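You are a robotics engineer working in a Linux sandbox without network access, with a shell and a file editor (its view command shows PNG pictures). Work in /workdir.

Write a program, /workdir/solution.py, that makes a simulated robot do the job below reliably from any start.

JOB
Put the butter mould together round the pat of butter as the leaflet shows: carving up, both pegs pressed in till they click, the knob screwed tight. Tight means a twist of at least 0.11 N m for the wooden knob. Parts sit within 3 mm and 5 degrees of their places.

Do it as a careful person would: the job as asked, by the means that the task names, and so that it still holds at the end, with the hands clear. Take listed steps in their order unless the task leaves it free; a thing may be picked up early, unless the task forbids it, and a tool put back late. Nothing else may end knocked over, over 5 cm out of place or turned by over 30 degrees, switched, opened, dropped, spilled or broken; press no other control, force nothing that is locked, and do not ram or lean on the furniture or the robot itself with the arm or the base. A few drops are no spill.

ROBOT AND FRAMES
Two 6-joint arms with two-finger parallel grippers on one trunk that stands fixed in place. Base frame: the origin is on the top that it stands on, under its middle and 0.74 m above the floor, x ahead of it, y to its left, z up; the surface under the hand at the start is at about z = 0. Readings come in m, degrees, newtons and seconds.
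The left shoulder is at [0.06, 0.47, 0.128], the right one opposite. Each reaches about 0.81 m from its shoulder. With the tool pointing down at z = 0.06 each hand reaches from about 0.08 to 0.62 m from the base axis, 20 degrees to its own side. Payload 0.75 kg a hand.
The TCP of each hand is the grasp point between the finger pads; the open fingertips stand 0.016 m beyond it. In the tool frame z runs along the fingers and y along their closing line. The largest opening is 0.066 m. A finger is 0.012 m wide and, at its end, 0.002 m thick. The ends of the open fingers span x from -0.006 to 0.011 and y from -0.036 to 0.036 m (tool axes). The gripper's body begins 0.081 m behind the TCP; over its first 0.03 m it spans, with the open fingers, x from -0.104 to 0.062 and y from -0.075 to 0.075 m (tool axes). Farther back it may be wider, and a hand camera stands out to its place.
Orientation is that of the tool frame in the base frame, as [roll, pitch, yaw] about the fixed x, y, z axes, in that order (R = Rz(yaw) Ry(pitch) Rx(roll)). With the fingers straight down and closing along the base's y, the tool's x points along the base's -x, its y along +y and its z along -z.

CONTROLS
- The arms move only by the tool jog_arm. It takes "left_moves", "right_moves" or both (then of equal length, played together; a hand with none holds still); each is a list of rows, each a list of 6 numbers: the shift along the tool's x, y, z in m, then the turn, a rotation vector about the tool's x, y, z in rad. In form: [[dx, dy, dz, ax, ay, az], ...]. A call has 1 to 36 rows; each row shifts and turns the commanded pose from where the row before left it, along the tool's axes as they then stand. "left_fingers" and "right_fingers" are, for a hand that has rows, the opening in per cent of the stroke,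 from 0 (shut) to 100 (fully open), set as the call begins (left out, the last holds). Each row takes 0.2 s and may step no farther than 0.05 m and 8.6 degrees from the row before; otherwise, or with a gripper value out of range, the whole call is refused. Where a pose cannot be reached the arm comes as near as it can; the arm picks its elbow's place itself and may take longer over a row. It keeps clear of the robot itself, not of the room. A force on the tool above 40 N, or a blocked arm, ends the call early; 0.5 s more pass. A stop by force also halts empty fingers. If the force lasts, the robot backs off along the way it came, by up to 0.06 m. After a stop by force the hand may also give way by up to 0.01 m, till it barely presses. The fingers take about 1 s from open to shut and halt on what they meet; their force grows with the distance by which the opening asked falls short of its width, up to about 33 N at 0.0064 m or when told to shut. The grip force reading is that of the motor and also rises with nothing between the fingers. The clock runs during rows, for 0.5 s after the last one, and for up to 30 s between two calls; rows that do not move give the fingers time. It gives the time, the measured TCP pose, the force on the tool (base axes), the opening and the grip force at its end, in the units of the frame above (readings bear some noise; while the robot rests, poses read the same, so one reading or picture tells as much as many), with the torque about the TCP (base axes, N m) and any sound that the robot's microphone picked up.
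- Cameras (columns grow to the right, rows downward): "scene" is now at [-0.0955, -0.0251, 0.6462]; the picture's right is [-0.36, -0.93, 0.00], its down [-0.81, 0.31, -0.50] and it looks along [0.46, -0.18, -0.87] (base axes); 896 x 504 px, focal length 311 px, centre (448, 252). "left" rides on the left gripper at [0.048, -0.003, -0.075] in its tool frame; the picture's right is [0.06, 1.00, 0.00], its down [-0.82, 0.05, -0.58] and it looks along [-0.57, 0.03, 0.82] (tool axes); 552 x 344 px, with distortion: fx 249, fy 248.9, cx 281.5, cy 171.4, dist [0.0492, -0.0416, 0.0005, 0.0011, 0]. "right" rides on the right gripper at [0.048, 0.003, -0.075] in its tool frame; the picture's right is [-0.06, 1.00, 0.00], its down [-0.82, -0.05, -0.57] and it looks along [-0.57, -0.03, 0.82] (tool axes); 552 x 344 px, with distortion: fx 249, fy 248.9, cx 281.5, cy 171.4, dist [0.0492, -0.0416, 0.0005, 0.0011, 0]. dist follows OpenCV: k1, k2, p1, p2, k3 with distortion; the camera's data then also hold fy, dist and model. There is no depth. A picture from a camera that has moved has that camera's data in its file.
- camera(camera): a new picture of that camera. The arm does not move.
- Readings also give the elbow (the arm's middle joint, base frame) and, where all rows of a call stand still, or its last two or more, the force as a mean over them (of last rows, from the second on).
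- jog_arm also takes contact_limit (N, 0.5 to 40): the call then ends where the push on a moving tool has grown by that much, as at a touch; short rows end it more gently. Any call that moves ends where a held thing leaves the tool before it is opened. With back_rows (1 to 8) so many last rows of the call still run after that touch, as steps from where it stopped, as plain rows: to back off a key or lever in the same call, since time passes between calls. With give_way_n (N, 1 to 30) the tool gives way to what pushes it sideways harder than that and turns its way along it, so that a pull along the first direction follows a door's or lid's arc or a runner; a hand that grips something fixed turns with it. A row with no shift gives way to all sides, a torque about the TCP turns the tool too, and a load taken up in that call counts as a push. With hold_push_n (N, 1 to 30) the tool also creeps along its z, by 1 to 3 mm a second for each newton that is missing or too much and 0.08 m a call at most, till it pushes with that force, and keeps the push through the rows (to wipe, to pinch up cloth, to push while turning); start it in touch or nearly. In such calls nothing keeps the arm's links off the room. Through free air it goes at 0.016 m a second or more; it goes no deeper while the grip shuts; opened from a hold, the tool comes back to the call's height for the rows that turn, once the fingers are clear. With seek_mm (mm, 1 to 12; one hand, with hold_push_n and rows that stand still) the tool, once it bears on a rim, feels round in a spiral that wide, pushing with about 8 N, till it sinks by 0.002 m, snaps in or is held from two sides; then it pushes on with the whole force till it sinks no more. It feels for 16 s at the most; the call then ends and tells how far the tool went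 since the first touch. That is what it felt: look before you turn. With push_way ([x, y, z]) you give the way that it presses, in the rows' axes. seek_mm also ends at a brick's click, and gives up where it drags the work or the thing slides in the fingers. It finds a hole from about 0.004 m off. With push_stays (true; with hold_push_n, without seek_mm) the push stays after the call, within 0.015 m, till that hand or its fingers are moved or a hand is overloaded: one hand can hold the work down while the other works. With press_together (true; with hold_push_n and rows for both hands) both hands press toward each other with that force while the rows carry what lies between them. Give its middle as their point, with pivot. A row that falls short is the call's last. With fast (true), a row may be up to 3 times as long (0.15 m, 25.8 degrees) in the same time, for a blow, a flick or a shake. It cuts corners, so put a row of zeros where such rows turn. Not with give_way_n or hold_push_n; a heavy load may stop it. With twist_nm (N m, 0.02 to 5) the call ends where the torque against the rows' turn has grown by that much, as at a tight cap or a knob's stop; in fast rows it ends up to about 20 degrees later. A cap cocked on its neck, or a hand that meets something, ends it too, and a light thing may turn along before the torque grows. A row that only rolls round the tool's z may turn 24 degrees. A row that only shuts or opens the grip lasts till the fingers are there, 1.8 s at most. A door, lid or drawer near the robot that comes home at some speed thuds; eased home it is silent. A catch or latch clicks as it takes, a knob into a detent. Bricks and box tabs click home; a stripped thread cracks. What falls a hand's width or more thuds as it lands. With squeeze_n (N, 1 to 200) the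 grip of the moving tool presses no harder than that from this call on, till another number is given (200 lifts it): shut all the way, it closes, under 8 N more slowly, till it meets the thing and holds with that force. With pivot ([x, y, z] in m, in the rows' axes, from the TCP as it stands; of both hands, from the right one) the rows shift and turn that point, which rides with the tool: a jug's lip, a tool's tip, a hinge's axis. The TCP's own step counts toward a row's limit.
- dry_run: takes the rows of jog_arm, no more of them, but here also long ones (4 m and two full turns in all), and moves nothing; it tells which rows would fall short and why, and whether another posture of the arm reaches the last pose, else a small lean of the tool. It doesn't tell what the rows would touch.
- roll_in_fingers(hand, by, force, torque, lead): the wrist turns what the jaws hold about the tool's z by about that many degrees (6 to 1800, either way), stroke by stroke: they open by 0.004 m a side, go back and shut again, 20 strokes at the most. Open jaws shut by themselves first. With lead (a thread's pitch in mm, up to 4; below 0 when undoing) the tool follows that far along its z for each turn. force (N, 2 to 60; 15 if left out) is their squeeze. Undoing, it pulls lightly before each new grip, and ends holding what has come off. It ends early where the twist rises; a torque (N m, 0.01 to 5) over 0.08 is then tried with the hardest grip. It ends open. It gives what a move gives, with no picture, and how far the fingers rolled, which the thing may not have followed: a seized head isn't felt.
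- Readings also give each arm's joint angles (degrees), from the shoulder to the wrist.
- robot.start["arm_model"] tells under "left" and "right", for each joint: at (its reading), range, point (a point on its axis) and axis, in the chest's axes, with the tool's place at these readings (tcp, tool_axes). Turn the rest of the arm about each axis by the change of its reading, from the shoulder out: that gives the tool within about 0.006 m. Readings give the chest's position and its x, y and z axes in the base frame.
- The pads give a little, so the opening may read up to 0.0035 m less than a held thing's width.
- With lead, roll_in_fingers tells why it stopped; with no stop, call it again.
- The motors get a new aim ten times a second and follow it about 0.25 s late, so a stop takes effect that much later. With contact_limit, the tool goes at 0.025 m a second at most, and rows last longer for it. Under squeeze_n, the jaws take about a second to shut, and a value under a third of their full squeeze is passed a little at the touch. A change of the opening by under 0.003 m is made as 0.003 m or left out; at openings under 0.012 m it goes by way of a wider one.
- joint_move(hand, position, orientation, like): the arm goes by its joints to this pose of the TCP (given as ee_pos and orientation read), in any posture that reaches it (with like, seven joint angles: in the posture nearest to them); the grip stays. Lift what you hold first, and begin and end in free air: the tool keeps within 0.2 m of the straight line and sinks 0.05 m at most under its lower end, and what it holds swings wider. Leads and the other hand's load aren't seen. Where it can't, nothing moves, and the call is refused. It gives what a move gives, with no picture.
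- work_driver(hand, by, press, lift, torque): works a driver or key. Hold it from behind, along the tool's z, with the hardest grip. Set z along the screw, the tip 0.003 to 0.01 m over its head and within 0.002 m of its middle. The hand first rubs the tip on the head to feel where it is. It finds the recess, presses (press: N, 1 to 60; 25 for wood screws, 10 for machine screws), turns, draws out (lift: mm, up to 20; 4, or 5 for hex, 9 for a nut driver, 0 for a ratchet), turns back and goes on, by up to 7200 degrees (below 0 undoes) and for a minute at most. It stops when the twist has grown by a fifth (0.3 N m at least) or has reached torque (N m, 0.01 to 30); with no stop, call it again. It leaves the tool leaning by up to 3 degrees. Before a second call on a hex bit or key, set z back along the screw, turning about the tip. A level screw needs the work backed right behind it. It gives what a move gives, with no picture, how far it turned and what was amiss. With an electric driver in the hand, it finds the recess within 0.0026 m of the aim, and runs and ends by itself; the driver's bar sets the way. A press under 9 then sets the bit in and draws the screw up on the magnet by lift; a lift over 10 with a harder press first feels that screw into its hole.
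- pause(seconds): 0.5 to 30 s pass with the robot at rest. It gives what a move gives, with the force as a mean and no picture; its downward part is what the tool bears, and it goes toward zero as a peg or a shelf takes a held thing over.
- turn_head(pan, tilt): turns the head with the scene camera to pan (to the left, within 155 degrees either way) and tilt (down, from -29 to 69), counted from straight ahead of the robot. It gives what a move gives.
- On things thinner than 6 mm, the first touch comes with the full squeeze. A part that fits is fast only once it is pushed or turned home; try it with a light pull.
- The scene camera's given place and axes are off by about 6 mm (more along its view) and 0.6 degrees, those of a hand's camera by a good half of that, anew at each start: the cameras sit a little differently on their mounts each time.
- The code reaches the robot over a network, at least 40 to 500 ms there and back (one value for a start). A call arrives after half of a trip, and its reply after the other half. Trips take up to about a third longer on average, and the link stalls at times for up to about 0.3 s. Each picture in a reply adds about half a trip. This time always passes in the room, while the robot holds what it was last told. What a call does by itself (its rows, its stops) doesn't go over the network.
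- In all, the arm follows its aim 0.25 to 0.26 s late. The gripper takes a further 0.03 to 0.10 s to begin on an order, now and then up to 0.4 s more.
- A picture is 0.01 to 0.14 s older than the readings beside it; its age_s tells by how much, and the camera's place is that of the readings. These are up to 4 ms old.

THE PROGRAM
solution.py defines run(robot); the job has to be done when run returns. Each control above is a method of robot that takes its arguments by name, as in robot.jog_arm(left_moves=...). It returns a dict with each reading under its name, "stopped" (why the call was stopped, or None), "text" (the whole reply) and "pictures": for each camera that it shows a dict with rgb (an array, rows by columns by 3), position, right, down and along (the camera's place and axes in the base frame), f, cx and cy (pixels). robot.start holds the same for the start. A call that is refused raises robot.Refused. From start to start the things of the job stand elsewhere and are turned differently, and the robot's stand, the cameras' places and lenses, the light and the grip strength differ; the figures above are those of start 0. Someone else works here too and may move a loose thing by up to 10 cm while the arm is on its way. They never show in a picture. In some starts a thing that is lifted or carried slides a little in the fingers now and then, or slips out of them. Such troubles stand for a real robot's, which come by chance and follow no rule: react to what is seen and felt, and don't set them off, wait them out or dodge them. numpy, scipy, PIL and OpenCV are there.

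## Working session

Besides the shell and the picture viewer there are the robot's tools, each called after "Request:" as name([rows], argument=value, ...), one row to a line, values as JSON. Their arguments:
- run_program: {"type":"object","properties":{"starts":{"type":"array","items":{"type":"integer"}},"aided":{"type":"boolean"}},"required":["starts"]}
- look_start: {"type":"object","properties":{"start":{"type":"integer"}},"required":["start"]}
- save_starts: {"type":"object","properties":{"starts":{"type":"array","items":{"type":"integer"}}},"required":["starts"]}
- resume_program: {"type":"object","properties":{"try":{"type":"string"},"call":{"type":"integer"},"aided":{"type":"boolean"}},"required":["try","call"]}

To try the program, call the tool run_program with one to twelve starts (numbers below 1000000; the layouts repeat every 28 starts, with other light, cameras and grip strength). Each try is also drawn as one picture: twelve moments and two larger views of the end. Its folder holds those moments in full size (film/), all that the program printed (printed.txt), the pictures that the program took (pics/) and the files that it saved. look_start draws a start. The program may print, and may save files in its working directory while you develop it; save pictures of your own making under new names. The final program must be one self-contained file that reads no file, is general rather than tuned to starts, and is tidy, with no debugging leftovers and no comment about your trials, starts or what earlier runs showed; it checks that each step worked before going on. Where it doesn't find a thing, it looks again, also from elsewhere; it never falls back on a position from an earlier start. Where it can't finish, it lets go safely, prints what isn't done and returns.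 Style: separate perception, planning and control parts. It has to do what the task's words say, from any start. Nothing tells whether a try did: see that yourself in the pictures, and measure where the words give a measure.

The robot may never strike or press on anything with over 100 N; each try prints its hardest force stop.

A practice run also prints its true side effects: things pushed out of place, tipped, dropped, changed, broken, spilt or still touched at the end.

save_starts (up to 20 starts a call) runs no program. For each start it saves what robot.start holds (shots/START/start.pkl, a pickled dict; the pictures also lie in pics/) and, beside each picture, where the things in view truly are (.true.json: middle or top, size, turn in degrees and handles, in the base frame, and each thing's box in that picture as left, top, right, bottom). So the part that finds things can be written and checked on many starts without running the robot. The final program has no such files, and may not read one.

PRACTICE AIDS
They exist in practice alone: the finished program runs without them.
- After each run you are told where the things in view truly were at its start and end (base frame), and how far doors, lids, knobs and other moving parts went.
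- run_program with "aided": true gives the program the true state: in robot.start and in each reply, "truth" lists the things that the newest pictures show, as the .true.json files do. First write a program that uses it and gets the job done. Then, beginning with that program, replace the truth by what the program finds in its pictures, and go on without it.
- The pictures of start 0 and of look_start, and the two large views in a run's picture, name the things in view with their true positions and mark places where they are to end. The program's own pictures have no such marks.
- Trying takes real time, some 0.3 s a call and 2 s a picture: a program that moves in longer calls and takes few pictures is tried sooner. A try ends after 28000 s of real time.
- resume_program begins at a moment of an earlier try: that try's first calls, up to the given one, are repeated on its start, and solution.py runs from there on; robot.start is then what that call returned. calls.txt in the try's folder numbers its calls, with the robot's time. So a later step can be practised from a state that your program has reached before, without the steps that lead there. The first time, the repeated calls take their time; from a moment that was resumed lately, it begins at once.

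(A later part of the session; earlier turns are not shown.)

```bash
cd /workdir && cat src/a_geometry.py src/b_models.py
```

```text
"""Assembles the butter mould with two arms, as its leaflet shows.

The file has five parts: geometry, the models of the things, perception,
planning, and control. Poses are 4 x 4 matrices in the base frame, in metres.
"""
import contextlib
import copy
import functools
import itertools

import cv2
import numpy as np
from scipy.optimize import least_squares, linprog
from scipy.spatial import cKDTree
from scipy.spatial.transform import Rotation

# ======================================================================
# Geometry
# ======================================================================

MM = 1e-3
DEG = np.pi / 180
EYE = np.eye(3)
X, Y, Z = EYE


class Trouble(Exception):
    """A step that did not work out."""


def turn(vector):
    return Rotation.from_rotvec(vector).as_matrix()


def turn_vector(rotation):
    return Rotation.from_matrix(rotation).as_rotvec()


def frame(rotation=EYE, position=(0, 0, 0)):
    pose = np.eye(4)
    pose[:3, :3], pose[:3, 3] = rotation, position
    return pose


def at(x, y, z, yaw=0):
    """A level pose, from millimetres and degrees."""
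    return frame(turn(Z * yaw * DEG), np.array([x, y, z]) * MM)


def inverse(pose):
    return frame(pose[:3, :3].T, -pose[:3, :3].T @ pose[:3, 3])


def carry(pose, points):
    """Points of a frame as its parent sees them; poses may come in a stack."""
    return points @ np.swapaxes(pose[..., :3, :3], -1, -2) + pose[..., None, :3, 3]


def nudged(pose, change):
    """The pose shifted and turned about its own origin, along its parent's axes."""
    return frame(turn(change[3:]) @ pose[:3, :3], pose[:3, 3] + change[:3])


def shifted(pose, shift):
    return frame(pose[:3, :3], pose[:3, 3] + shift)


def difference(pose, other):
    """The change by which `nudged` takes `other` to `pose`."""
    return np.r_[pose[:3, 3] - other[:3, 3], turn_vector(pose[:3, :3] @ other[:3, :3].T)]


def lever(arm):
    """Turns a change of a pose into the change of a pose that is fixed to it, so far off."""
    return np.block([[EYE, np.cross(arm, EYE)], [0 * EYE, EYE]])


def apart(pose, other):
    change = difference(pose, other)
    return np.linalg.norm(change[:3]), np.linalg.norm(change[3:])


def line(start, end, step, twist=None):
    """Evenly spaced poses after `start` and up to `end`."""
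    count = int(max(np.divide(apart(end, start), [step, twist or step / MM * 0.4 * DEG]))) + 1
    return [nudged(start, difference(end, start) * (k + 1) / count) for k in range(count)]


def unit(vectors):
    return vectors / (np.linalg.norm(vectors, axis=-1, keepdims=True) + 1e-12)


def span(reach, step):
    count = int(round(reach / step))
    return np.arange(-count, count + 1) * step


def spread(shift, tilt):
    """Six standard deviations from millimetres and degrees, one or three of each."""
    return np.r_[np.broadcast_to(shift, 3) * MM, np.broadcast_to(tilt, 3) * DEG]


def box(x0, x1, y0, y1, z0, z1):
    """Lower and upper corner of a box, from millimetres."""
    return np.sort(np.array([[x0, y0, z0], [x1, y1, z1]], float), axis=0) * MM


def box_distance(points, boxes):
    """Signed distance from each point to the nearest of the boxes."""
    excess = np.abs(points[..., None, :] - boxes.mean(1)) - (boxes[:, 1] - boxes[:, 0]) / 2
    outside = np.sqrt((np.maximum(excess, 0) ** 2).sum(-1))
    return (outside + np.minimum(excess.max(-1), 0)).min(-1)


def box_points(bounds, step):
    """Points that cover the faces of a box."""
    axes = [np.linspace(low, high, 1 + int(np.ceil((high - low) / step))) for low, high in bounds.T]
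    points = np.array(list(itertools.product(*axes)))
    return points[(np.isclose(points, bounds[0]) | np.isclose(points, bounds[1])).any(1)]


def behind(points, eye, boxes):
    """Which points the boxes hide from the eye."""
    ray = eye - points
    ray[np.abs(ray) < 1e-12] = 1e-12
    first = (boxes[:, 0] + 0.05 * MM - points[:, None]) / ray[:, None]
    second = (boxes[:, 1] - 0.05 * MM - points[:, None]) / ray[:, None]
    enter, leave = np.minimum(first, second).max(2), np.maximum(first, second).min(2)
    return ((leave > np.maximum(enter, 0)) & (enter < 1)).any(1)


class Kinematics:
    """One arm's chain of six joints; the angles carry the right arm's signs."""

    UPPER_ARM = np.array([0.05955, 0, 0.3])
    FOREARM, HAND = 0.3, 0.1998
    BEND = np.arctan2(UPPER_ARM[0], UPPER_ARM[2])
    LOW = np.array([-100, -100, 22, -150, 8, -170]) * DEG
    HIGH = np.array([100, 68, 170, 150, 123, 170]) * DEG

    def __init__(self, shoulder):
        self.shoulder = np.array(shoulder, float)

    @staticmethod
    def about_z(angle):
        c, s = np.cos(angle), np.sin(angle)
        return np.array([[c, -s, 0], [s, c, 0], [0, 0, 1]])

    @staticmethod
    def about_y(angle):
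        c, s = np.cos(angle), np.sin(angle)
        return np.array([[c, 0, s], [0, 1, 0], [-s, 0, c]])

    def chain(self, q):
        """The elbow's place, the wrist's place and the tool's pose."""
        upper = self.about_z(q[0]) @ self.about_y(q[1])
        fore = upper @ self.about_y(q[2])
        tool = fore @ self.about_z(q[3]) @ self.about_y(q[4]) @ self.about_z(q[5])
        elbow = self.shoulder + upper @ self.UPPER_ARM
        wrist = elbow + fore[:, 2] * self.FOREARM
        return elbow, wrist, frame(tool, wrist + tool[:, 2] * self.HAND)

    def forward(self, q):
        return self.chain(q)[2]

    def solve(self, pose):
        """Joint angles for the pose, elbow up; the arm is straight where it is out of reach."""
        wrist = pose[:3, 3] - pose[:3, 2] * self.HAND - self.shoulder
        upper, fore = np.linalg.norm(self.UPPER_ARM), self.FOREARM
        bend = np.arccos(np.clip((wrist @ wrist - upper ** 2 - fore ** 2) / (2 * upper * fore), -1, 1))
        waist = np.arctan2(wrist[1], wrist[0])
        shoulder = (np.arctan2(np.hypot(wrist[0], wrist[1]), wrist[2]) - self.BEND
                    - np.arctan2(fore * np.sin(bend), upper + fore * np.cos(bend)))
        elbow = bend + self.BEND
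        rest = (self.about_z(waist) @ self.about_y(shoulder + elbow)).T @ pose[:3, :3]
        return np.array([waist, shoulder, elbow, np.arctan2(rest[1, 2], rest[0, 2]),
                         np.arccos(np.clip(rest[2, 2], -1, 1)), np.arctan2(rest[2, 1], -rest[2, 0])])

    def levers(self, q):
        """How far the tool sinks for each radian that a joint turns."""
        height = self.forward(q)[2, 3]
        return np.array([height - self.forward(q + 1e-4 * step)[2, 3] for step in np.eye(6)]) / 1e-4

    def within_limits(self, q):
        return bool(np.all(q > self.LOW) and np.all(q < self.HIGH))


# ======================================================================
# Models of the things (millimetres; a part's origin is the middle of its top)
# ======================================================================


class Solid:
    """Boxes that hide what lies behind them and are in the way."""

    def __init__(self, boxes):
        self.boxes = np.array(boxes)
        self.bounds = np.array([self.boxes[:, 0].min(0), self.boxes[:, 1].max(0)])


class Shape(Solid):
    """A solid of boxes less boxes, or a turned profile, with the edges that pictures show.

    Marks are thin lines that help to find the shape but not to measure it; their edge numbers are negative.
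    """

    def __init__(self, add=(), cut=(), circles=(), lines=(), marks=(), profile=None, rounding=0):
        self.rounding = rounding * MM
        self.profile = None if profile is None else np.array(profile, float) * MM
        segments = [np.array(line, float) * MM for line in lines]
        circles = [np.array(circle, float) * MM for circle in circles]
        if profile is None:
            boxes, edges = self.carve(add, cut)
            segments += [edge - np.sign(edge - boxes[0].mean(0)) * self.rounding for edge in edges]
        else:
            pairs = zip(profile, profile[1:])
            boxes = [box(-r, r, -r, r, z0, z1) for (r0, z0), (r1, z1) in pairs for r in [0.42 * (r0 + r1)]
                     if z0 > z1]
            circles += [np.array([0, 0, z, r]) for r, z in self.profile]
        pieces = [self.along_line(*segment) for segment in segments]
        pieces += [self.along_circle(*circle) for circle in circles]
        marks = [self.along_line(*np.array(mark, float) * MM) for mark in marks]
        self.points, self.tangents, edge = self.joined(marks + pieces)
        self.edge = edge - len(marks)
        super().__init__(boxes)
        self.skin = np.concatenate([box_points(b, 8 * MM) for b in self.boxes])
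        self.core = np.concatenate([0.6 * box_points(b, 12 * MM) + 0.4 * b.mean(0) for b in self.boxes])

    @staticmethod
    def carve(add, cut):
        """Boxes that fill the solid, and its edges."""
        corners = np.array(list(add) + list(cut))
        grid = [np.unique(corners[:, :, axis].round(7)) for axis in range(3)]
        middles = np.stack(np.meshgrid(*[(g[1:] + g[:-1]) / 2 for g in grid], indexing="ij"), -1)
        full = np.zeros(middles.shape[:3], bool)
        for boxes, value in ((add, True), (cut, False)):
            for low, high in boxes:
                full[np.all((middles > low) & (middles < high), -1)] = value
        edges = []
        for axis in range(3):
            i, j = [other for other in range(3) if other != axis]
            cells = np.pad(full, 1).astype(int).transpose(i, j, axis)
            sharp = (cells[1:, 1:] + cells[:-1, 1:] + cells[1:, :-1] + cells[:-1, :-1]) % 2
            for a, b in zip(*np.nonzero(sharp.any(2))):
                for ends in np.nonzero(np.diff(sharp[a, b]))[0].reshape(-1, 2):
                    edge = np.zeros((2, 3))
                    edge[:, i], edge[:, j], edge[:, axis] = grid[i][a], grid[j][b], grid[axis][ends]
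                    edges.append(edge)
        boxes, left = [], full.copy()
        while left.any():
            low = np.array(np.unravel_index(np.argmax(left), left.shape))
            high = low + 1
            for axis, step in enumerate(np.eye(3, dtype=int)):
                while high[axis] < full.shape[axis] and full[tuple(map(slice, low, high + step))].all():
                    high = high + step
                while low[axis] > 0 and full[tuple(map(slice, low - step, high))].all():
                    low = low - step
            left[tuple(map(slice, low, high))] = False
            boxes.append([[grid[axis][corner[axis]] for axis in range(3)] for corner in (low, high)])
        return np.array(boxes), edges

    @staticmethod
    def along_line(start, end):
        length = np.linalg.norm(end - start)
        count = int(np.clip(length / (1.5 * MM), 1, 45))
        margin = min(0.5, 0.7 * MM / length)
        share = margin + (1 - 2 * margin) * (np.arange(count) + 0.5) / count
        return start + (end - start) * share[:, None], np.tile(unit(end - start), (count, 1))

    @staticmethod
    def along_circle(x, y, z, radius):
        angle = np.linspace(0, 2 * np.pi, int(np.clip(radius * 4 / MM, 12, 40)), endpoint=False)
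        cos, sin, zero = np.cos(angle), np.sin(angle), 0 * angle
        return [x, y, z] + radius * np.c_[cos, sin, zero], np.c_[-sin, cos, zero]

    @staticmethod
    def joined(pieces):
        edge = np.concatenate([[k] * len(points) for k, (points, _) in enumerate(pieces)])
        return np.concatenate([p for p, _ in pieces]), np.concatenate([t for _, t in pieces]), edge

    def outline(self, eye):
        """The edge points that the shape itself leaves in sight, their tangents and edge numbers."""
        points, tangents, edge = self.points, self.tangents, self.edge
        if self.profile is not None:
            points, tangents, edge, seen = self.turned_outline(eye)
        elif self.rounding:
            outward = np.sign(points - self.bounds.mean(0)) * (1 - np.abs(tangents))
            normal = unit(np.cross(tangents, eye - points))
            normal *= np.sign((normal * outward).sum(1))[:, None]
            points, seen = points + normal * self.rounding, (normal * outward > -1e-6).all(1)
        else:
            seen = ~behind(points, eye, self.boxes)
        return points[seen], tangents[seen], edge[seen]

    def turned_outline(self, eye):
        """The top's rim, and the line along which the smooth surface turns away from the eye."""
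        (radii, heights), points = self.profile.T, self.points
        slopes = np.diff(np.r_[[[0, 0]], self.profile, [[0, heights[-1]]]], axis=0)
        outward = (unit(points[:, :2]) * (eye - points)[:, :2]).sum(1)
        facing = [slopes[k, 0] * (eye - points)[:, 2] > slopes[k, 1] * outward for k in (self.edge, self.edge + 1)]
        keep = (facing[0] != facing[1]) | (self.edge == 0)
        points, tangents, edge = points[keep], self.tangents[keep], np.minimum(self.edge[keep], 1)
        bearing, distance = np.arctan2(eye[1], eye[0]), np.hypot(eye[0], eye[1]) + 1e-9
        for (r0, z0), (r1, z1) in zip(self.profile, self.profile[1:]):
            cos = (r0 + (r1 - r0) / (z1 - z0 - 1e-9) * (eye[2] - z0)) / distance
            for side in (1, -1) if abs(cos) < 1 else ():
                out = turn(Z * (bearing + side * np.arccos(cos))) @ X
                more, along = self.along_line(out * r0 + Z * z0, out * r1 + Z * z1)
                points, tangents = np.r_[points, more], np.r_[tangents, side * along]
                edge = np.r_[edge, [1] * len(more)]
        probe = points + unit(eye - points) * np.geomspace(0.5 * MM, 0.11, 40)[:, None, None]
        radius = np.interp(-probe[..., 2], -heights, radii, left=0, right=0)
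        return points, tangents, edge, ~(np.hypot(probe[..., 0], probe[..., 1]) < radius - 0.03 * MM).any(0)


class Group(Solid):
    """Shapes that stand square to one another, as one shape."""

    def __init__(self, members):
        self.members = members
        super().__init__([np.sort(carry(pose, b), axis=0) for shape, pose in members for b in shape.boxes])
        self.core = np.concatenate([carry(pose, shape.core) for shape, pose in members])

    def outline(self, eye):
        pieces = []
        for k, (shape, pose) in enumerate(self.members):
            points, tangents, edge = shape.outline(carry(inverse(pose), eye[None])[0])
            pieces.append((carry(pose, points), tangents @ pose[:3, :3].T, np.where(edge < 0, edge, edge + 1000 * k)))
        points, tangents, edge = map(np.concatenate, zip(*pieces))
        seen = ~behind(points, eye, self.boxes)
        return points[seen], tangents[seen], edge[seen]


def both_ends(*boxes):
    return [b for one in boxes for b in (one, np.sort(one * [-1, 1, 1], axis=0))]


def both_sides(*boxes):
    return [b for one in boxes for b in (one, np.sort(one * [1, -1, 1], axis=0))]


BOARD_TOP, BASE_TOP = 12 * MM, 32 * MM
SHAPES = {
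    "base": Shape([box(-105, 105, -60, 60, -20, 0)],
                  [box(-49.9, 49.9, -29.9, 29.9, -4, 1)] + both_sides(box(-30.4, 30.4, 31.6, 40.4, -12, 1)),
                  circles=[(73, 0, 0, 4.3), (-73, 0, 0, 4.3)]),
    "block": Shape([box(-49.5, 49.5, -29.5, 29.5, -12, 0)], circles=[(0, 0, 0, 5.2)],
                   marks=[[(-41, y, 0), (41, y, 0)] for y in (-23.9, 23.9)]
                   + [[(x, -20, 0), (x, 20, 0)] for x in (-44.4, 44.4)]),
    "butter": Shape([box(-47, 47, -27, 27, -40, 0)], rounding=4.2),
    "side": Shape([box(-90, 90, -6, 6, -62, 0), box(-30, 30, -4, 4, -72, -62)],
                  both_ends(box(49.6, 58.6, 1, 7, -63, 1), box(64.6, 81.5, -7, 7, -8, 1))),
    "end": Shape([box(-4, 4, -34.5, 34.5, -62, 0)]),
    "yoke": Shape([box(-8, 8, -53, 53, -34, 0)], [box(-9, 9, -43, 43, -35, -14)], circles=[(0, 0, 0, 4.6)]),
    "peg": Shape(profile=[(5, 0), (9, -4), (9, -15), (4, -15), (4, -92.5), (3.4, -94.6), (2, -96), (0.1, -96.5)]),
    "plate": Shape([box(-49, 49, -29, 29, -12, 0)]),
    "knob": Shape(profile=[(12, 0), (16, -5), (15.1, -17.7), (10.2, -23), (9.8, -32)]),
    "board": Shape([box(-155, 155, -420, 420, -12, 0), box(23, 127, -280, -190, 0, 14),
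                    box(-127, -43, -223, -147, 0, 16), box(69, 101, -50, 50, 0, 34.5)]),
}

# What else is in the way: the leaflet (in the work board's frame), the table, the camera's pole and the arms' feet.
LEAFLET = Solid([box(0, 20, -235, 235, 0, 300)]), at(165, 272, -12) @ frame(turn(Y * 28 * DEG))
TABLE = Solid([box(-500, 1200, -1200, 1200, -500, 0)]), np.eye(4)
STANDS = Solid([box(-52, 52, -25, 25, 0, 50), box(-46, 46, -42, 42, 0, 50), box(-29, 29, -51, 51, 0, 50),
                box(-60, 39, -36, 36, 0, 150), box(-90, 22, -25, 25, 0, 400)]
               + both_sides(box(-150, 110, 365, 575, 0, 22), box(0, 170, 420, 530, 0, 22),
                            box(-20, 140, 392, 548, 0, 170))), np.eye(4)

FOREARM = Solid([box(-30, 330, -35, 35, -35, 35)])

# Log red over green, log blue over green and log green, each against the work board's.
RED_WOOD, PALE_WOOD, DARK_WOOD = (1.35, -1.16, -0.3), (0.69, -0.69, 1.1), (1.1, -0.7, -1.4)
COLOURS = {"base": RED_WOOD, "plate": RED_WOOD, "butter": (0.52, -1.44, 1.5), "yoke": DARK_WOOD,
           "knob": DARK_WOOD, "block": PALE_WOOD, "side": PALE_WOOD, "end": PALE_WOOD, "peg": PALE_WOOD}

# Where the racks hold their parts, in the work board's frame.
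RACKED = {"side": [at(43, -235, 76, -90), at(107, -235, 76, -90)],
          "end": [at(-85, -161, 62, -90), at(-85, -209, 62, -90)],
          "peg": [at(85, 28, 96.5), at(85, -28, 96.5)]}

# Where the parts belong, in the base's frame, and the turns that leave each part as it is.
SEATS = {"block": [at(0, 0, 8)], "butter": [at(0, 0, 48)], "side": [at(0, -36, 62), at(0, 36, 62, 180)],
         "end": [at(54.1, 0, 62), at(-54.1, 0, 62)], "yoke": [at(73, 0, 68), at(-73, 0, 68)],
         "peg": [at(73, 0, 83.5), at(-73, 0, 83.5)], "plate": [at(0, 0, 60)], "knob": [at(0, 0, 94)]}
ROUND = [at(0, 0, 0, yaw) for yaw in range(0, 360, 20)]
ALIKE = {kind: {"side": ROUND[:1], "peg": ROUND, "knob": ROUND}.get(kind, ROUND[::9]) for kind in SEATS}

# The ways in which a loose part may lie.
ON_X_FACE, ON_Y_FACE = turn(Y * 90 * DEG), turn(X * 90 * DEG)
LYING = {"yoke": [EYE, ON_X_FACE], "side": [ON_Y_FACE, ON_Y_FACE.T], "end": [ON_X_FACE], "peg": [ON_X_FACE]}

FULL_OPENING = 0.066

# The edges of a finger that its camera sees, from the finger's inner face.
FINGER_TIP, FINGER_HEEL = np.array([9.13, 0.23, 17.19]) * MM, np.array([-0.82, -0.25, 15.99]) * MM
FINGER_INNER, FINGER_OUTER = np.array([-21.35, 5.53, -40]) * MM, np.array([15.18, 15.58, -15]) * MM
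FINGER_END, PADS = np.array([4, 0, 16.5]) * MM, np.array([4, 0, 11.5]) * MM


def on_finger(points, side, opening):
    return points * [1, side, 1] + Y * side * opening / 2


def finger_shape(opening):
    lines = [(FINGER_TIP, FINGER_HEEL), (FINGER_HEEL, FINGER_INNER), (FINGER_TIP, FINGER_OUTER)]
    return Shape([box(-1, 1, -1, 1, -301, -300)],
                 lines=[on_finger(np.array(line), side, opening) / MM for line in lines for side in (1, -1)])


@functools.lru_cache(None)
def hand_model(opening):
    """The hand as a shape, and points on it with the room that each of them needs."""
    levels = np.array([17, 14, 10, 5, 0, -8, -18, -30, -42, -56, -74.0])
    back = np.interp(-levels, [-17, 42, 56, 74], [-1, -33, -33, -22])
    front = np.interp(-levels, [-17, 42, 56, 74], [9.5, 26, 26, 22])
    inner = opening / MM / 2 + np.interp(-levels, [-10, 42], [0, 4])
    outer = opening / MM / 2 + np.interp(-levels, [-17, 42], [2, 29])
    finger = np.array([(x, side * y, z) for z, x0, x1, y0, y1 in zip(levels, back, front, inner, outer)
                       for x in np.linspace(x0, x1, 5) for y in (y0, y1) for side in (1, -1)]) * MM
    body = [box(-28, 28, -76, 76, -106, -74), box(35, 63, -13, 13, -88, -62),
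            box(-110, -28, -23, 23, -137, -82), box(-35, 35, -38, 38, -225, -106)]
    points = np.concatenate([finger] + [box_points(b, 14 * MM) for b in body])
    slabs = both_sides(*[box(back[k + 1], front[k + 1], inner[k], outer[k + 1], levels[k + 1], levels[k])
                         for k in range(len(levels) - 1)])
    return Solid(np.array(slabs + body)), points, np.interp(-points[:, 2], [-0.005, 0.07], [0, 0.007])


def hand_at(tool, opening):
    return hand_model(round(opening, 3))[0], tool
```

```bash
cd /workdir && cat src/c_perception.py
```

```text
# ======================================================================
# Perception
# ======================================================================

# How many pixels a whole edge may be seen off its true place.
EDGE_BIAS = 0.35


class Picture:
    """A camera's picture together with the camera's pose."""

    def __init__(self, data):
        self.rgb = np.asarray(data["rgb"])
        self.focal = np.array([data["f"], data.get("fy") or data["f"]])
        self.centre = np.array([data["cx"], data["cy"]])
        self.distortion = np.zeros(5) if data.get("dist") is None else np.array(data["dist"], float)
        left, _, right = np.linalg.svd(np.array([data["right"], data["down"], data["along"]]).T)
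        self.pose = frame(left @ right, data["position"])
        self.light = cv2.GaussianBlur((self.rgb.astype(np.float32) / 255) ** 2.2, (0, 0), 0.6)
        self.clear = np.zeros(self.rgb.shape[:2], np.uint8)
        self.clear[3:-3, 3:-3] = 1
        self.fields = {}
        self.redness = np.log((self.light[..., 0] + 0.002) / (self.light[..., 2] + 0.002))
        self.warm = None

    def pixels(self, points):
        local = (points - self.pose[:3, 3]) @ self.pose[:3, :3]
        depth = np.maximum(local[..., 2], MM)
        x, y = local[..., 0] / depth, local[..., 1] / depth
        r2 = np.minimum(x * x + y * y, 2.2)
        k1, k2, p1, p2, k3 = self.distortion
        gain = 1 + r2 * (k1 + r2 * (k2 + r2 * k3))
        return np.stack([x * gain + 2 * p1 * x * y + p2 * (r2 + 2 * x * x),
                         y * gain + p1 * (r2 + 2 * y * y) + 2 * p2 * x * y], -1) * self.focal + self.centre

    @staticmethod
    def sample(image, pixels, how=cv2.INTER_LINEAR):
        flat = np.clip(pixels, -9, 9999).reshape(-1, 1, 2).astype(np.float32)
        rows = [cv2.remap(image, flat[k:k + 32000], None, how) for k in range(0, len(flat), 32000)]
        values = np.concatenate(rows) if rows else np.zeros((0,) + image.shape[2:])
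        return values.reshape(pixels.shape[:-1] + image.shape[2:])

    def shows(self, pixels):
        return self.sample(self.clear, pixels, cv2.INTER_NEAREST) > 0

    def in_sight(self, points, others):
        """Which of the points are in the picture, with none of the other things before them."""
        keep = self.shows(self.pixels(points))
        for other, pose in others:
            back = inverse(pose)
            keep[keep] = ~behind(carry(back, points[keep]), carry(back, self.pose[None, :3, 3])[0], other.boxes)
        return keep

    def board_redness(self, board, others):
        points = carry(board, np.array(list(itertools.product(span(0.14, 0.01), span(0.4, 0.01), [MM]))))
        return np.percentile(self.sample(self.redness, self.pixels(points[self.in_sight(points, others)])), 35)

    def mark_warm(self, board_redness):
        """Marks what has the colour of wood or butter, unlike racks, work board and arms; glare may be either."""
        self.warm = np.clip((self.redness - board_redness - 0.6) / 0.3, 0.5 * (self.rgb.min(2) > 225), 1)
        self.warm = self.warm.astype(np.float32)

    def warmth(self, shape, poses, others):
        """For each pose, the share of the shape's face that has a part's colour."""
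        core = thinned([shape.core], 60)[0]
        core = core[self.in_sight(carry(poses[len(poses) // 2], core), others)]
        if self.warm is None or len(core) < 6:
            return np.ones(len(poses))
        pixels = self.pixels(carry(poses, core))
        shown = self.shows(pixels)
        return (self.sample(self.warm, pixels) * shown).sum(1) / np.maximum(shown.sum(1), 1)

    def mask_fingers(self, tool, opening):
        share = np.linspace(0, 1, 8)[:, None]
        outer = FINGER_TIP + (FINGER_OUTER - FINGER_TIP) * share
        inner = FINGER_HEEL + (FINGER_INNER - FINGER_HEEL) * 1.15 * share
        rim = np.r_[inner[::-1], outer, FINGER_OUTER + Y * 0.07 * share]
        hidden = np.zeros_like(self.clear)
        for side in (1, -1):
            polygon = self.pixels(carry(tool, on_finger(rim, side, opening)))
            polygon = np.r_[polygon, [[polygon[-1, 0], 2 * len(hidden)]]]
            cv2.fillPoly(hidden, [polygon.round().astype(np.int32)], 1)
        self.clear &= 1 - cv2.dilate(hidden, np.ones((7, 7), np.uint8))

    def edge_field(self, blur):
        """Each pixel's edge direction as a doubled angle, shorter where the edge is faint."""
        if blur not in self.fields:
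            smooth = cv2.GaussianBlur(self.rgb.astype(np.float32), (0, 0), blur)
            gx, gy = cv2.Sobel(smooth, cv2.CV_32F, 1, 0) / 8, cv2.Sobel(smooth, cv2.CV_32F, 0, 1) / 8
            xx, xy, yy = (gx * gx).sum(2), (gx * gy).sum(2), (gy * gy).sum(2)
            field = np.dstack([xx - yy, 2 * xy]) / (xx + yy + 30 / blur ** 2)[..., None]
            self.fields[blur] = cv2.GaussianBlur(field * self.clear[..., None], (0, 0), 0.6 * blur)
        return self.fields[blur]

    def find_edges(self, pixels, normals, reach):
        """How far along its normal each pixel's edge lies, and how sure that is (0 to 1)."""
        offsets = span(reach + 1, 0.5)
        along = normals[:, None, None, ::-1] * [-1, 1] * np.array([-1.2, 0, 1.2])[:, None]
        line = pixels[:, None] + offsets[:, None] * normals[:, None]
        light = np.maximum(self.sample(self.light, line[:, :, None] + along, cv2.INTER_CUBIC).mean(2), 0)
        slope = np.linalg.norm(light[:, 2:] - light[:, :-2], axis=2)
        shade = 255 * light ** (1 / 2.2)
        contrast = np.linalg.norm(shade[:, 3:-1] - shade[:, 1:-3], axis=2)
        before, middle, after = slope[:, :-2], slope[:, 1:-1], slope[:, 2:]
        contrast *= (middle >= before) & (middle > after) & self.shows(line[:, 2:-2])
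        offsets = offsets[2:-2]
        best = np.arange(len(pixels)), np.argmax(np.sqrt(contrast) * np.exp(-(offsets / reach) ** 2), 1)
        curve = np.minimum(before[best] - 2 * middle[best] + after[best], -1e-9)
        fine = 0.5 * np.clip(0.5 * (before[best] - after[best]) / curve, -1, 1)
        return offsets[best[1]] + fine, np.clip((contrast[best] - 3) / 8, 0, 1)

    def silhouette(self, shape, pose):
        covered = np.zeros_like(self.clear)
        for bounds in shape.boxes:
            corners = self.pixels(carry(pose, box_points(bounds, 1))).clip(-2000, 3000)
            cv2.fillConvexPoly(covered, cv2.convexHull(corners.round().astype(np.int32)), 1)
        return covered

    def projected_edges(self, pose, points, tangents):
        """Pixels and unit normals of edge points; poses may come in a stack."""
        pixels = self.pixels(carry(pose, points))
        along = unit(self.pixels(carry(pose, points + 0.1 * MM * tangents)) - pixels)
        return pixels, along[..., ::-1] * [-1, 1]


def edges_in_sight(picture, shape, pose, others=(), gap=0.0):
    """The shape's edge points, tangents and edge numbers that the picture should show.

    With `gap`, marks and edges that run closer to each other than so many pixels are left out.
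    """
    eye = picture.pose[:3, 3]
    points, tangents, edge = shape.outline(carry(inverse(pose), eye[None])[0])
    placed = carry(pose, points)
    pixels, normals = picture.projected_edges(pose, points, tangents)
    keep = picture.in_sight(placed, others) & (np.abs((unit(placed - eye) * (tangents @ pose[:3, :3].T)).sum(1)) < 0.97)
    points, tangents, edge, pixels, normals = (a[keep] for a in (points, tangents, edge, pixels, normals))
    keep = (edge >= 0) | (gap == 0)
    if gap and len(points):
        a, b = cKDTree(pixels).query_pairs(gap + 3, output_type="ndarray").T
        across = np.abs(((pixels[a] - pixels[b]) * normals[a]).sum(1))
        close = (edge[a] != edge[b]) & (np.abs((normals[a] * normals[b]).sum(1)) > 0.9)
        close &= (across < gap) & (across > 0.3)
        keep[a[close]] = keep[b[close]] = False
    return points[keep], tangents[keep], edge[keep]


def thinned(arrays, most):
    pick = np.linspace(0, len(arrays[0]) - 1, min(most, len(arrays[0]))).astype(int)
    return [array[pick] for array in arrays]


def edge_agreement(picture, edges, poses, blur):
    """For each pose, how well the picture's edges run along the given ones (-1 to 1)."""
    scores = []
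    for first in range(0, len(poses), 1000):
        pixels, normals = picture.projected_edges(poses[first:first + 1000], *edges[:2])
        field = picture.sample(picture.edge_field(blur), pixels)
        nx, ny = normals[..., 0], normals[..., 1]
        scores.append((field[..., 0] * (nx * nx - ny * ny) + 2 * field[..., 1] * nx * ny).mean(1))
    return np.concatenate(scores)


def pose_grid(pose, shifts, turns=((0, 0, 0),)):
    """The pose under every combination of the shifts (three lists) and the turns."""
    shifts = np.array(list(itertools.product(*shifts)))
    poses = np.tile(pose, (len(turns), len(shifts), 1, 1))
    poses[..., :3, :3] = (turn(np.array(turns, float)) @ pose[:3, :3])[:, None]
    poses[..., :3, 3] += shifts
    return poses.reshape(-1, 4, 4)


class Fit:
    """A pose that fits a picture, the share of its edges found there, and what they tell of the pose."""

    def __init__(self, pose, quality=0.0, count=0, information=np.zeros((6, 6))):
        self.pose, self.quality, self.count, self.information = pose, quality, count, information


def edge_slopes(picture, pose, points, normals):
    """The pixels of edge points, and how they move along their normals as the pose is nudged."""
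    trials = np.array([pose] + [nudged(pose, 1e-6 * step) for step in np.eye(6)])
    pixels = picture.pixels(carry(trials, points))
    return pixels[0], ((pixels[1:] - pixels[0]) * normals).sum(-1).T / 1e-6


def weighed(slope, weight, edge):
    """The slopes times their weights, given that each edge as a whole may be seen a little off its place."""
    members = (edge == np.unique(edge)[:, None]) * weight
    shared = members @ slope / (members.sum(1) + EDGE_BIAS ** -2)[:, None]
    return slope * weight[:, None] - members.T @ shared


def telling(picture, shape, pose, others):
    """The information that a fit to this view would give."""
    points, tangents, edge = edges_in_sight(picture, shape, pose, others, gap=3)
    if len(points) < 12:
        return np.zeros((6, 6))
    slope = edge_slopes(picture, pose, points, picture.projected_edges(pose, points, tangents)[1])[1]
    return slope.T @ weighed(slope, np.ones(len(edge)), edge)


def weights(sigma, axes=EYE):
    """The information in standard deviations along and about the given axes."""
    whiten = np.kron(np.eye(2), axes.T) / sigma[:, None]
    return whiten.T @ whiten


def fit_edges(picture, shape, pose, prior, others=(), reaches=(5, 3, 2, 1.5)):
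    """Moves the pose till the shape's edges lie on the picture's; `prior` is the information that holds it back."""
    expected = pose
    for reach in reaches:
        points, tangents, edge = edges_in_sight(picture, shape, pose, others, gap=2.2 if reach <= 3 else 0)
        if len(points) < 12:
            return Fit(pose)
        pixels, normals = picture.projected_edges(pose, points, tangents)
        offset, sure = picture.find_edges(pixels, normals, reach)
        targets = pixels + normals * offset[:, None]
        for _ in range(4):
            pixels, slope = edge_slopes(picture, pose, points, normals)
            miss = ((pixels - targets) * normals).sum(1)
            pull = weighed(slope, sure / (1 + (miss / (0.2 * reach)) ** 2) / (0.4 * reach) ** 2, edge).T
            change = np.linalg.solve(pull @ slope + prior, pull @ miss + prior @ difference(pose, expected))
            pose = nudged(pose, -change)
    say = np.sqrt((slope * np.linalg.solve(slope.T @ slope + prior, slope.T).T).sum(1))
    quality = np.average(sure * np.exp(-0.5 * (miss / 0.6) ** 2), weights=say)
    return Fit(pose, quality * min(1, 0.3 + picture.warmth(shape, pose[None], others)[0]), len(points), pull @ slope)


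def best_fit(picture, shape, poses, prior, others=(), blur=1.5, tries=3):
    """Fits the shape, beginning from the most promising of the poses."""
    edges = thinned(edges_in_sight(picture, shape, poses[len(poses) // 2], others), 160)
    best = Fit(poses[len(poses) // 2])
    if len(edges[0]) < 12:
        return best
    scores = edge_agreement(picture, edges, poses, blur) + 0.5 * picture.warmth(shape, poses, others)
    probes = picture.pixels(carry(poses, thinned(edges, 5)[0]))
    for _ in range(tries):
        top = np.argmax(scores)
        fit = fit_edges(picture, shape, poses[top], prior, others)
        best = max(best, fit, key=lambda f: f.quality * min(1, 1.3 * f.count / len(edges[0])))
        scores[np.linalg.norm(probes - probes[top], axis=-1).mean(1) < 3 * blur] = -1
        if best.quality > 0.92 or scores.max() < 0:
            break
    return best


def grip_prior(tool, pose, sigma):
    """The information on a held part's pose, from standard deviations at the pads and along the tool's axes."""
    at_pads = lever(carry(tool, PADS[None])[0] - pose[:3, 3])
    return at_pads.T @ weights(sigma, tool[:3, :3]) @ at_pads


def fit_held(picture, shape, tool, grip, slack, others):
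    """Fits a part that may have slid by `slack` between the fingers, and swung about their closing line."""
    prior, pads, fits = grip_prior(tool, tool @ grip, spread([4, 2, 4], [1, 5, 1])), frame(position=PADS), []
    for reach in [3 * MM, slack][:1 + (slack > 3 * MM)]:
        step = max(reach / 6, MM)
        shifts = pose_grid(np.eye(4), [span(reach, step), span(2 * MM, 2 * MM), span(reach, step)],
                           np.outer(span(reach / MM * 1.5 * DEG, step / MM * DEG), Y))
        fits.append(best_fit(picture, shape, tool @ pads @ shifts @ inverse(pads) @ grip, prior, others,
                             max(1.2, step / MM), 4))
        if fits[0].quality > 0.85:
            break
    return max(fits, key=lambda fit: fit.quality)


def fuse(poses, priors, views):
    """The poses of some things that best suit their priors and their fits in the pictures of several cameras.

    A view holds a fit for each thing, and how far its camera's pose may be off, as seen at the first thing.
    """
    blocks = np.eye(6 * (len(poses) + len(views))).reshape(-1, 6, 6 * (len(poses) + len(views)))
    rows = [(block, np.zeros(6), prior) for block, prior in zip(blocks, priors + [weights(s) for _, s in views])]
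    steady = len(rows)
    for (fits, _), camera in zip(views, blocks[len(poses):]):
        for fit, pose, block in zip(fits, poses, blocks):
            if fit.quality > 0.5:
                rows.append((block + lever(pose[:3, 3] - poses[0][:3, 3]) @ camera, difference(fit.pose, pose),
                             fit.information))
    trust = np.ones(len(rows))
    for _ in range(8):
        change = np.linalg.solve(sum(t * a.T @ w @ a for t, (a, _, w) in zip(trust, rows)),
                                 sum(t * a.T @ w @ b for t, (a, b, w) in zip(trust, rows)))
        trust[steady:] = [1 / (1 + (a @ change - b) @ w @ (a @ change - b) / 30) for a, b, w in rows[steady:]]
    dbg("fuse", trust[steady:], blocks[-1] @ change / spread(1, 1))
    return [nudged(pose, block @ change) for pose, block in zip(poses, blocks)]


def ground_height(points, board):
    local = carry(inverse(board), points)
    return BOARD_TOP * np.all(np.abs(local[..., :2]) < SHAPES["board"].bounds[1, :2], -1)


def laid(shape, lying, yaw, spot):
    """The level pose of a shape that lies in a given way with its middle over a spot."""
    corners = box_points(shape.bounds, 1) @ lying.T
    return frame(turn(Z * yaw), spot) @ frame(lying, -np.r_[corners.mean(0)[:2], corners[:, 2].min()])


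def resting(shape, pose, board):
    """The pose in which the shape comes to rest there: flat, or leaning on the board's edge."""
    middle = carry(pose, shape.bounds.mean(0)[None])[0]
    points = carry(pose, shape.skin)
    points = points[points[:, 2] < middle[2]]
    arm = points - middle
    lift, roll, pitch = linprog([1, 0, 0], -np.c_[np.ones(len(arm)), arm[:, 1], -arm[:, 0]],
                                points[:, 2] - ground_height(points, board),
                                bounds=[(None, None), (-0.3, 0.3), (-0.3, 0.3)]).x
    tilt = turn([roll, pitch, 0])
    return frame(tilt @ pose[:3, :3], middle + Z * lift + tilt @ (pose[:3, 3] - middle))


def rests_near(shape, pose, board):
    """The resting poses that a slightly wrong idea of the board's edge leaves open."""
    found = []
    for shift in [(0, 0, 0), *itertools.product((0.012, -0.012), (0.012, -0.012), [0])]:
        rest = resting(shape, pose, shifted(board, shift))
        new = all(apart(rest, other)[0] > 4 * MM or apart(rest, other)[1] > 4 * DEG for other in found)
        if new and apart(rest, pose)[1] < 0.29:
            found.append(rest)
    return found or [pose]


class Survey:
    """Finds the work board and the loose parts in a picture of the scene camera."""

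    def __init__(self, picture):
        self.picture = picture
        logs = np.log(picture.light + 0.002)
        patch = np.array(list(itertools.product(span(0.1, 0.005) + 0.35, span(0.3, 0.005), [BOARD_TOP])))
        seen = picture.sample(logs, picture.pixels(patch)[picture.shows(picture.pixels(patch))])
        blue = seen[:, 2] - seen[:, 0]
        logs -= np.median(seen[blue >= np.percentile(blue, 70)], 0)
        self.tones = np.dstack([logs[..., 0] - logs[..., 1], logs[..., 2] - logs[..., 1], logs[..., 1]])

    def likeness(self, kind, others):
        """How much each pixel that shows none of the other things has the colour of this kind of part."""
        likeness = np.exp(-0.5 * (((self.tones - COLOURS[kind]) / [0.2, 0.22, 0.8]) ** 2).sum(2))
        for shape, pose in others:
            if shape is not SHAPES["board"]:
                likeness *= 1 - self.picture.silhouette(shape, pose)
        return likeness.astype(np.float32)

    def board(self):
        poses = pose_grid(at(350, 0, 12), (span(0.1, 0.005), span(0.2, 0.005), [0]),
                          Z * span(6 * DEG, 1 * DEG)[:, None])
        return best_fit(self.picture, SHAPES["board"], poses, weights(spread([20, 20, 10], [1, 1, 5])))

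    def merit(self, shape, pose, likeness, others):
        """Rewards edges and colour where the pose has them, and punishes the colour round about."""
        edges = edges_in_sight(self.picture, shape, pose, others)
        if len(edges[0]) < 12:
            return 0
        inside = self.picture.silhouette(shape, pose)
        around = cv2.dilate(inside, np.ones((15, 15))) - cv2.dilate(inside, np.ones((3, 3)))
        colour = ((likeness * inside).sum() - (likeness ** 2 * around).sum()) / inside.sum()
        return edge_agreement(self.picture, edges, pose[None], 0.8)[0] + colour

    def candidates(self, shape, lying, board, likeness):
        """The likeliest level poses of a part that lies in a given way, by colour and edges."""
        picture, found = self.picture, []
        places = np.array(list(itertools.product(span(0.3, 0.005) + 0.35, span(0.6, 0.005), [0])))
        places[:, 2] = ground_height(places, board)
        density = picture.sample(cv2.GaussianBlur(likeness, (0, 0), 5),
                                 picture.pixels(places + 0.7 * Z * np.ptp((shape.bounds @ lying.T)[:, 2])))
        spots = places[density > 0.3 * density.max()]
        tiles = np.unique(np.floor(spots[:, :2] / 0.12), axis=0, return_inverse=True)[1].ravel()
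        round_part = shape.profile is not None and lying is EYE
        yaws = [0] if round_part else np.arange(0, 180 if lying is EYE else 360, 6)
        for tile, yaw in itertools.product(np.unique(tiles), yaws):
            poses = np.tile(laid(shape, lying, yaw * DEG, np.zeros(3)), (np.sum(tiles == tile), 1, 1))
            poses[:, :3, 3] += spots[tiles == tile]
            edges = thinned(edges_in_sight(picture, shape, poses[len(poses) // 2]), 70)
            if len(edges[0]) > 12:
                inside = picture.pixels(carry(poses, thinned([shape.core], 30)[0]))
                scores = edge_agreement(picture, edges, poses, 1.2) + 0.7 * picture.sample(likeness, inside).mean(1)
                found += [(scores[k], poses[k]) for k in np.argsort(-scores)[:2]]
        chosen = []
        for _, pose in sorted(found, key=lambda item: -item[0])[:100]:
            if all(apart(pose, other)[0] > 0.008 or apart(pose, other)[1] > 10 * DEG for other in chosen):
                chosen.append(pose)
        return chosen[:6]

    def near(self, shape, pose, likeness, others):
        prior = weights(spread([10, 10, 1], [1, 1, 8]))
        pose = fit_edges(self.picture, shape, pose, prior, others, reaches=(4, 3, 2, 1.5)).pose
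        return Fit(pose, self.merit(shape, pose, likeness, others))

    def find(self, kind, board, others):
        """The best fit of a kind of part anywhere but in the places of the other things."""
        shape, best = SHAPES[kind], Fit(None)
        likeness = self.likeness(kind, others)
        for lying in LYING.get(kind, [EYE]):
            for pose in self.candidates(shape, lying, board, likeness):
                for rest in rests_near(shape, pose, board):
                    best = max(best, self.near(shape, rest, likeness, others), key=lambda fit: fit.quality)
        return best
```

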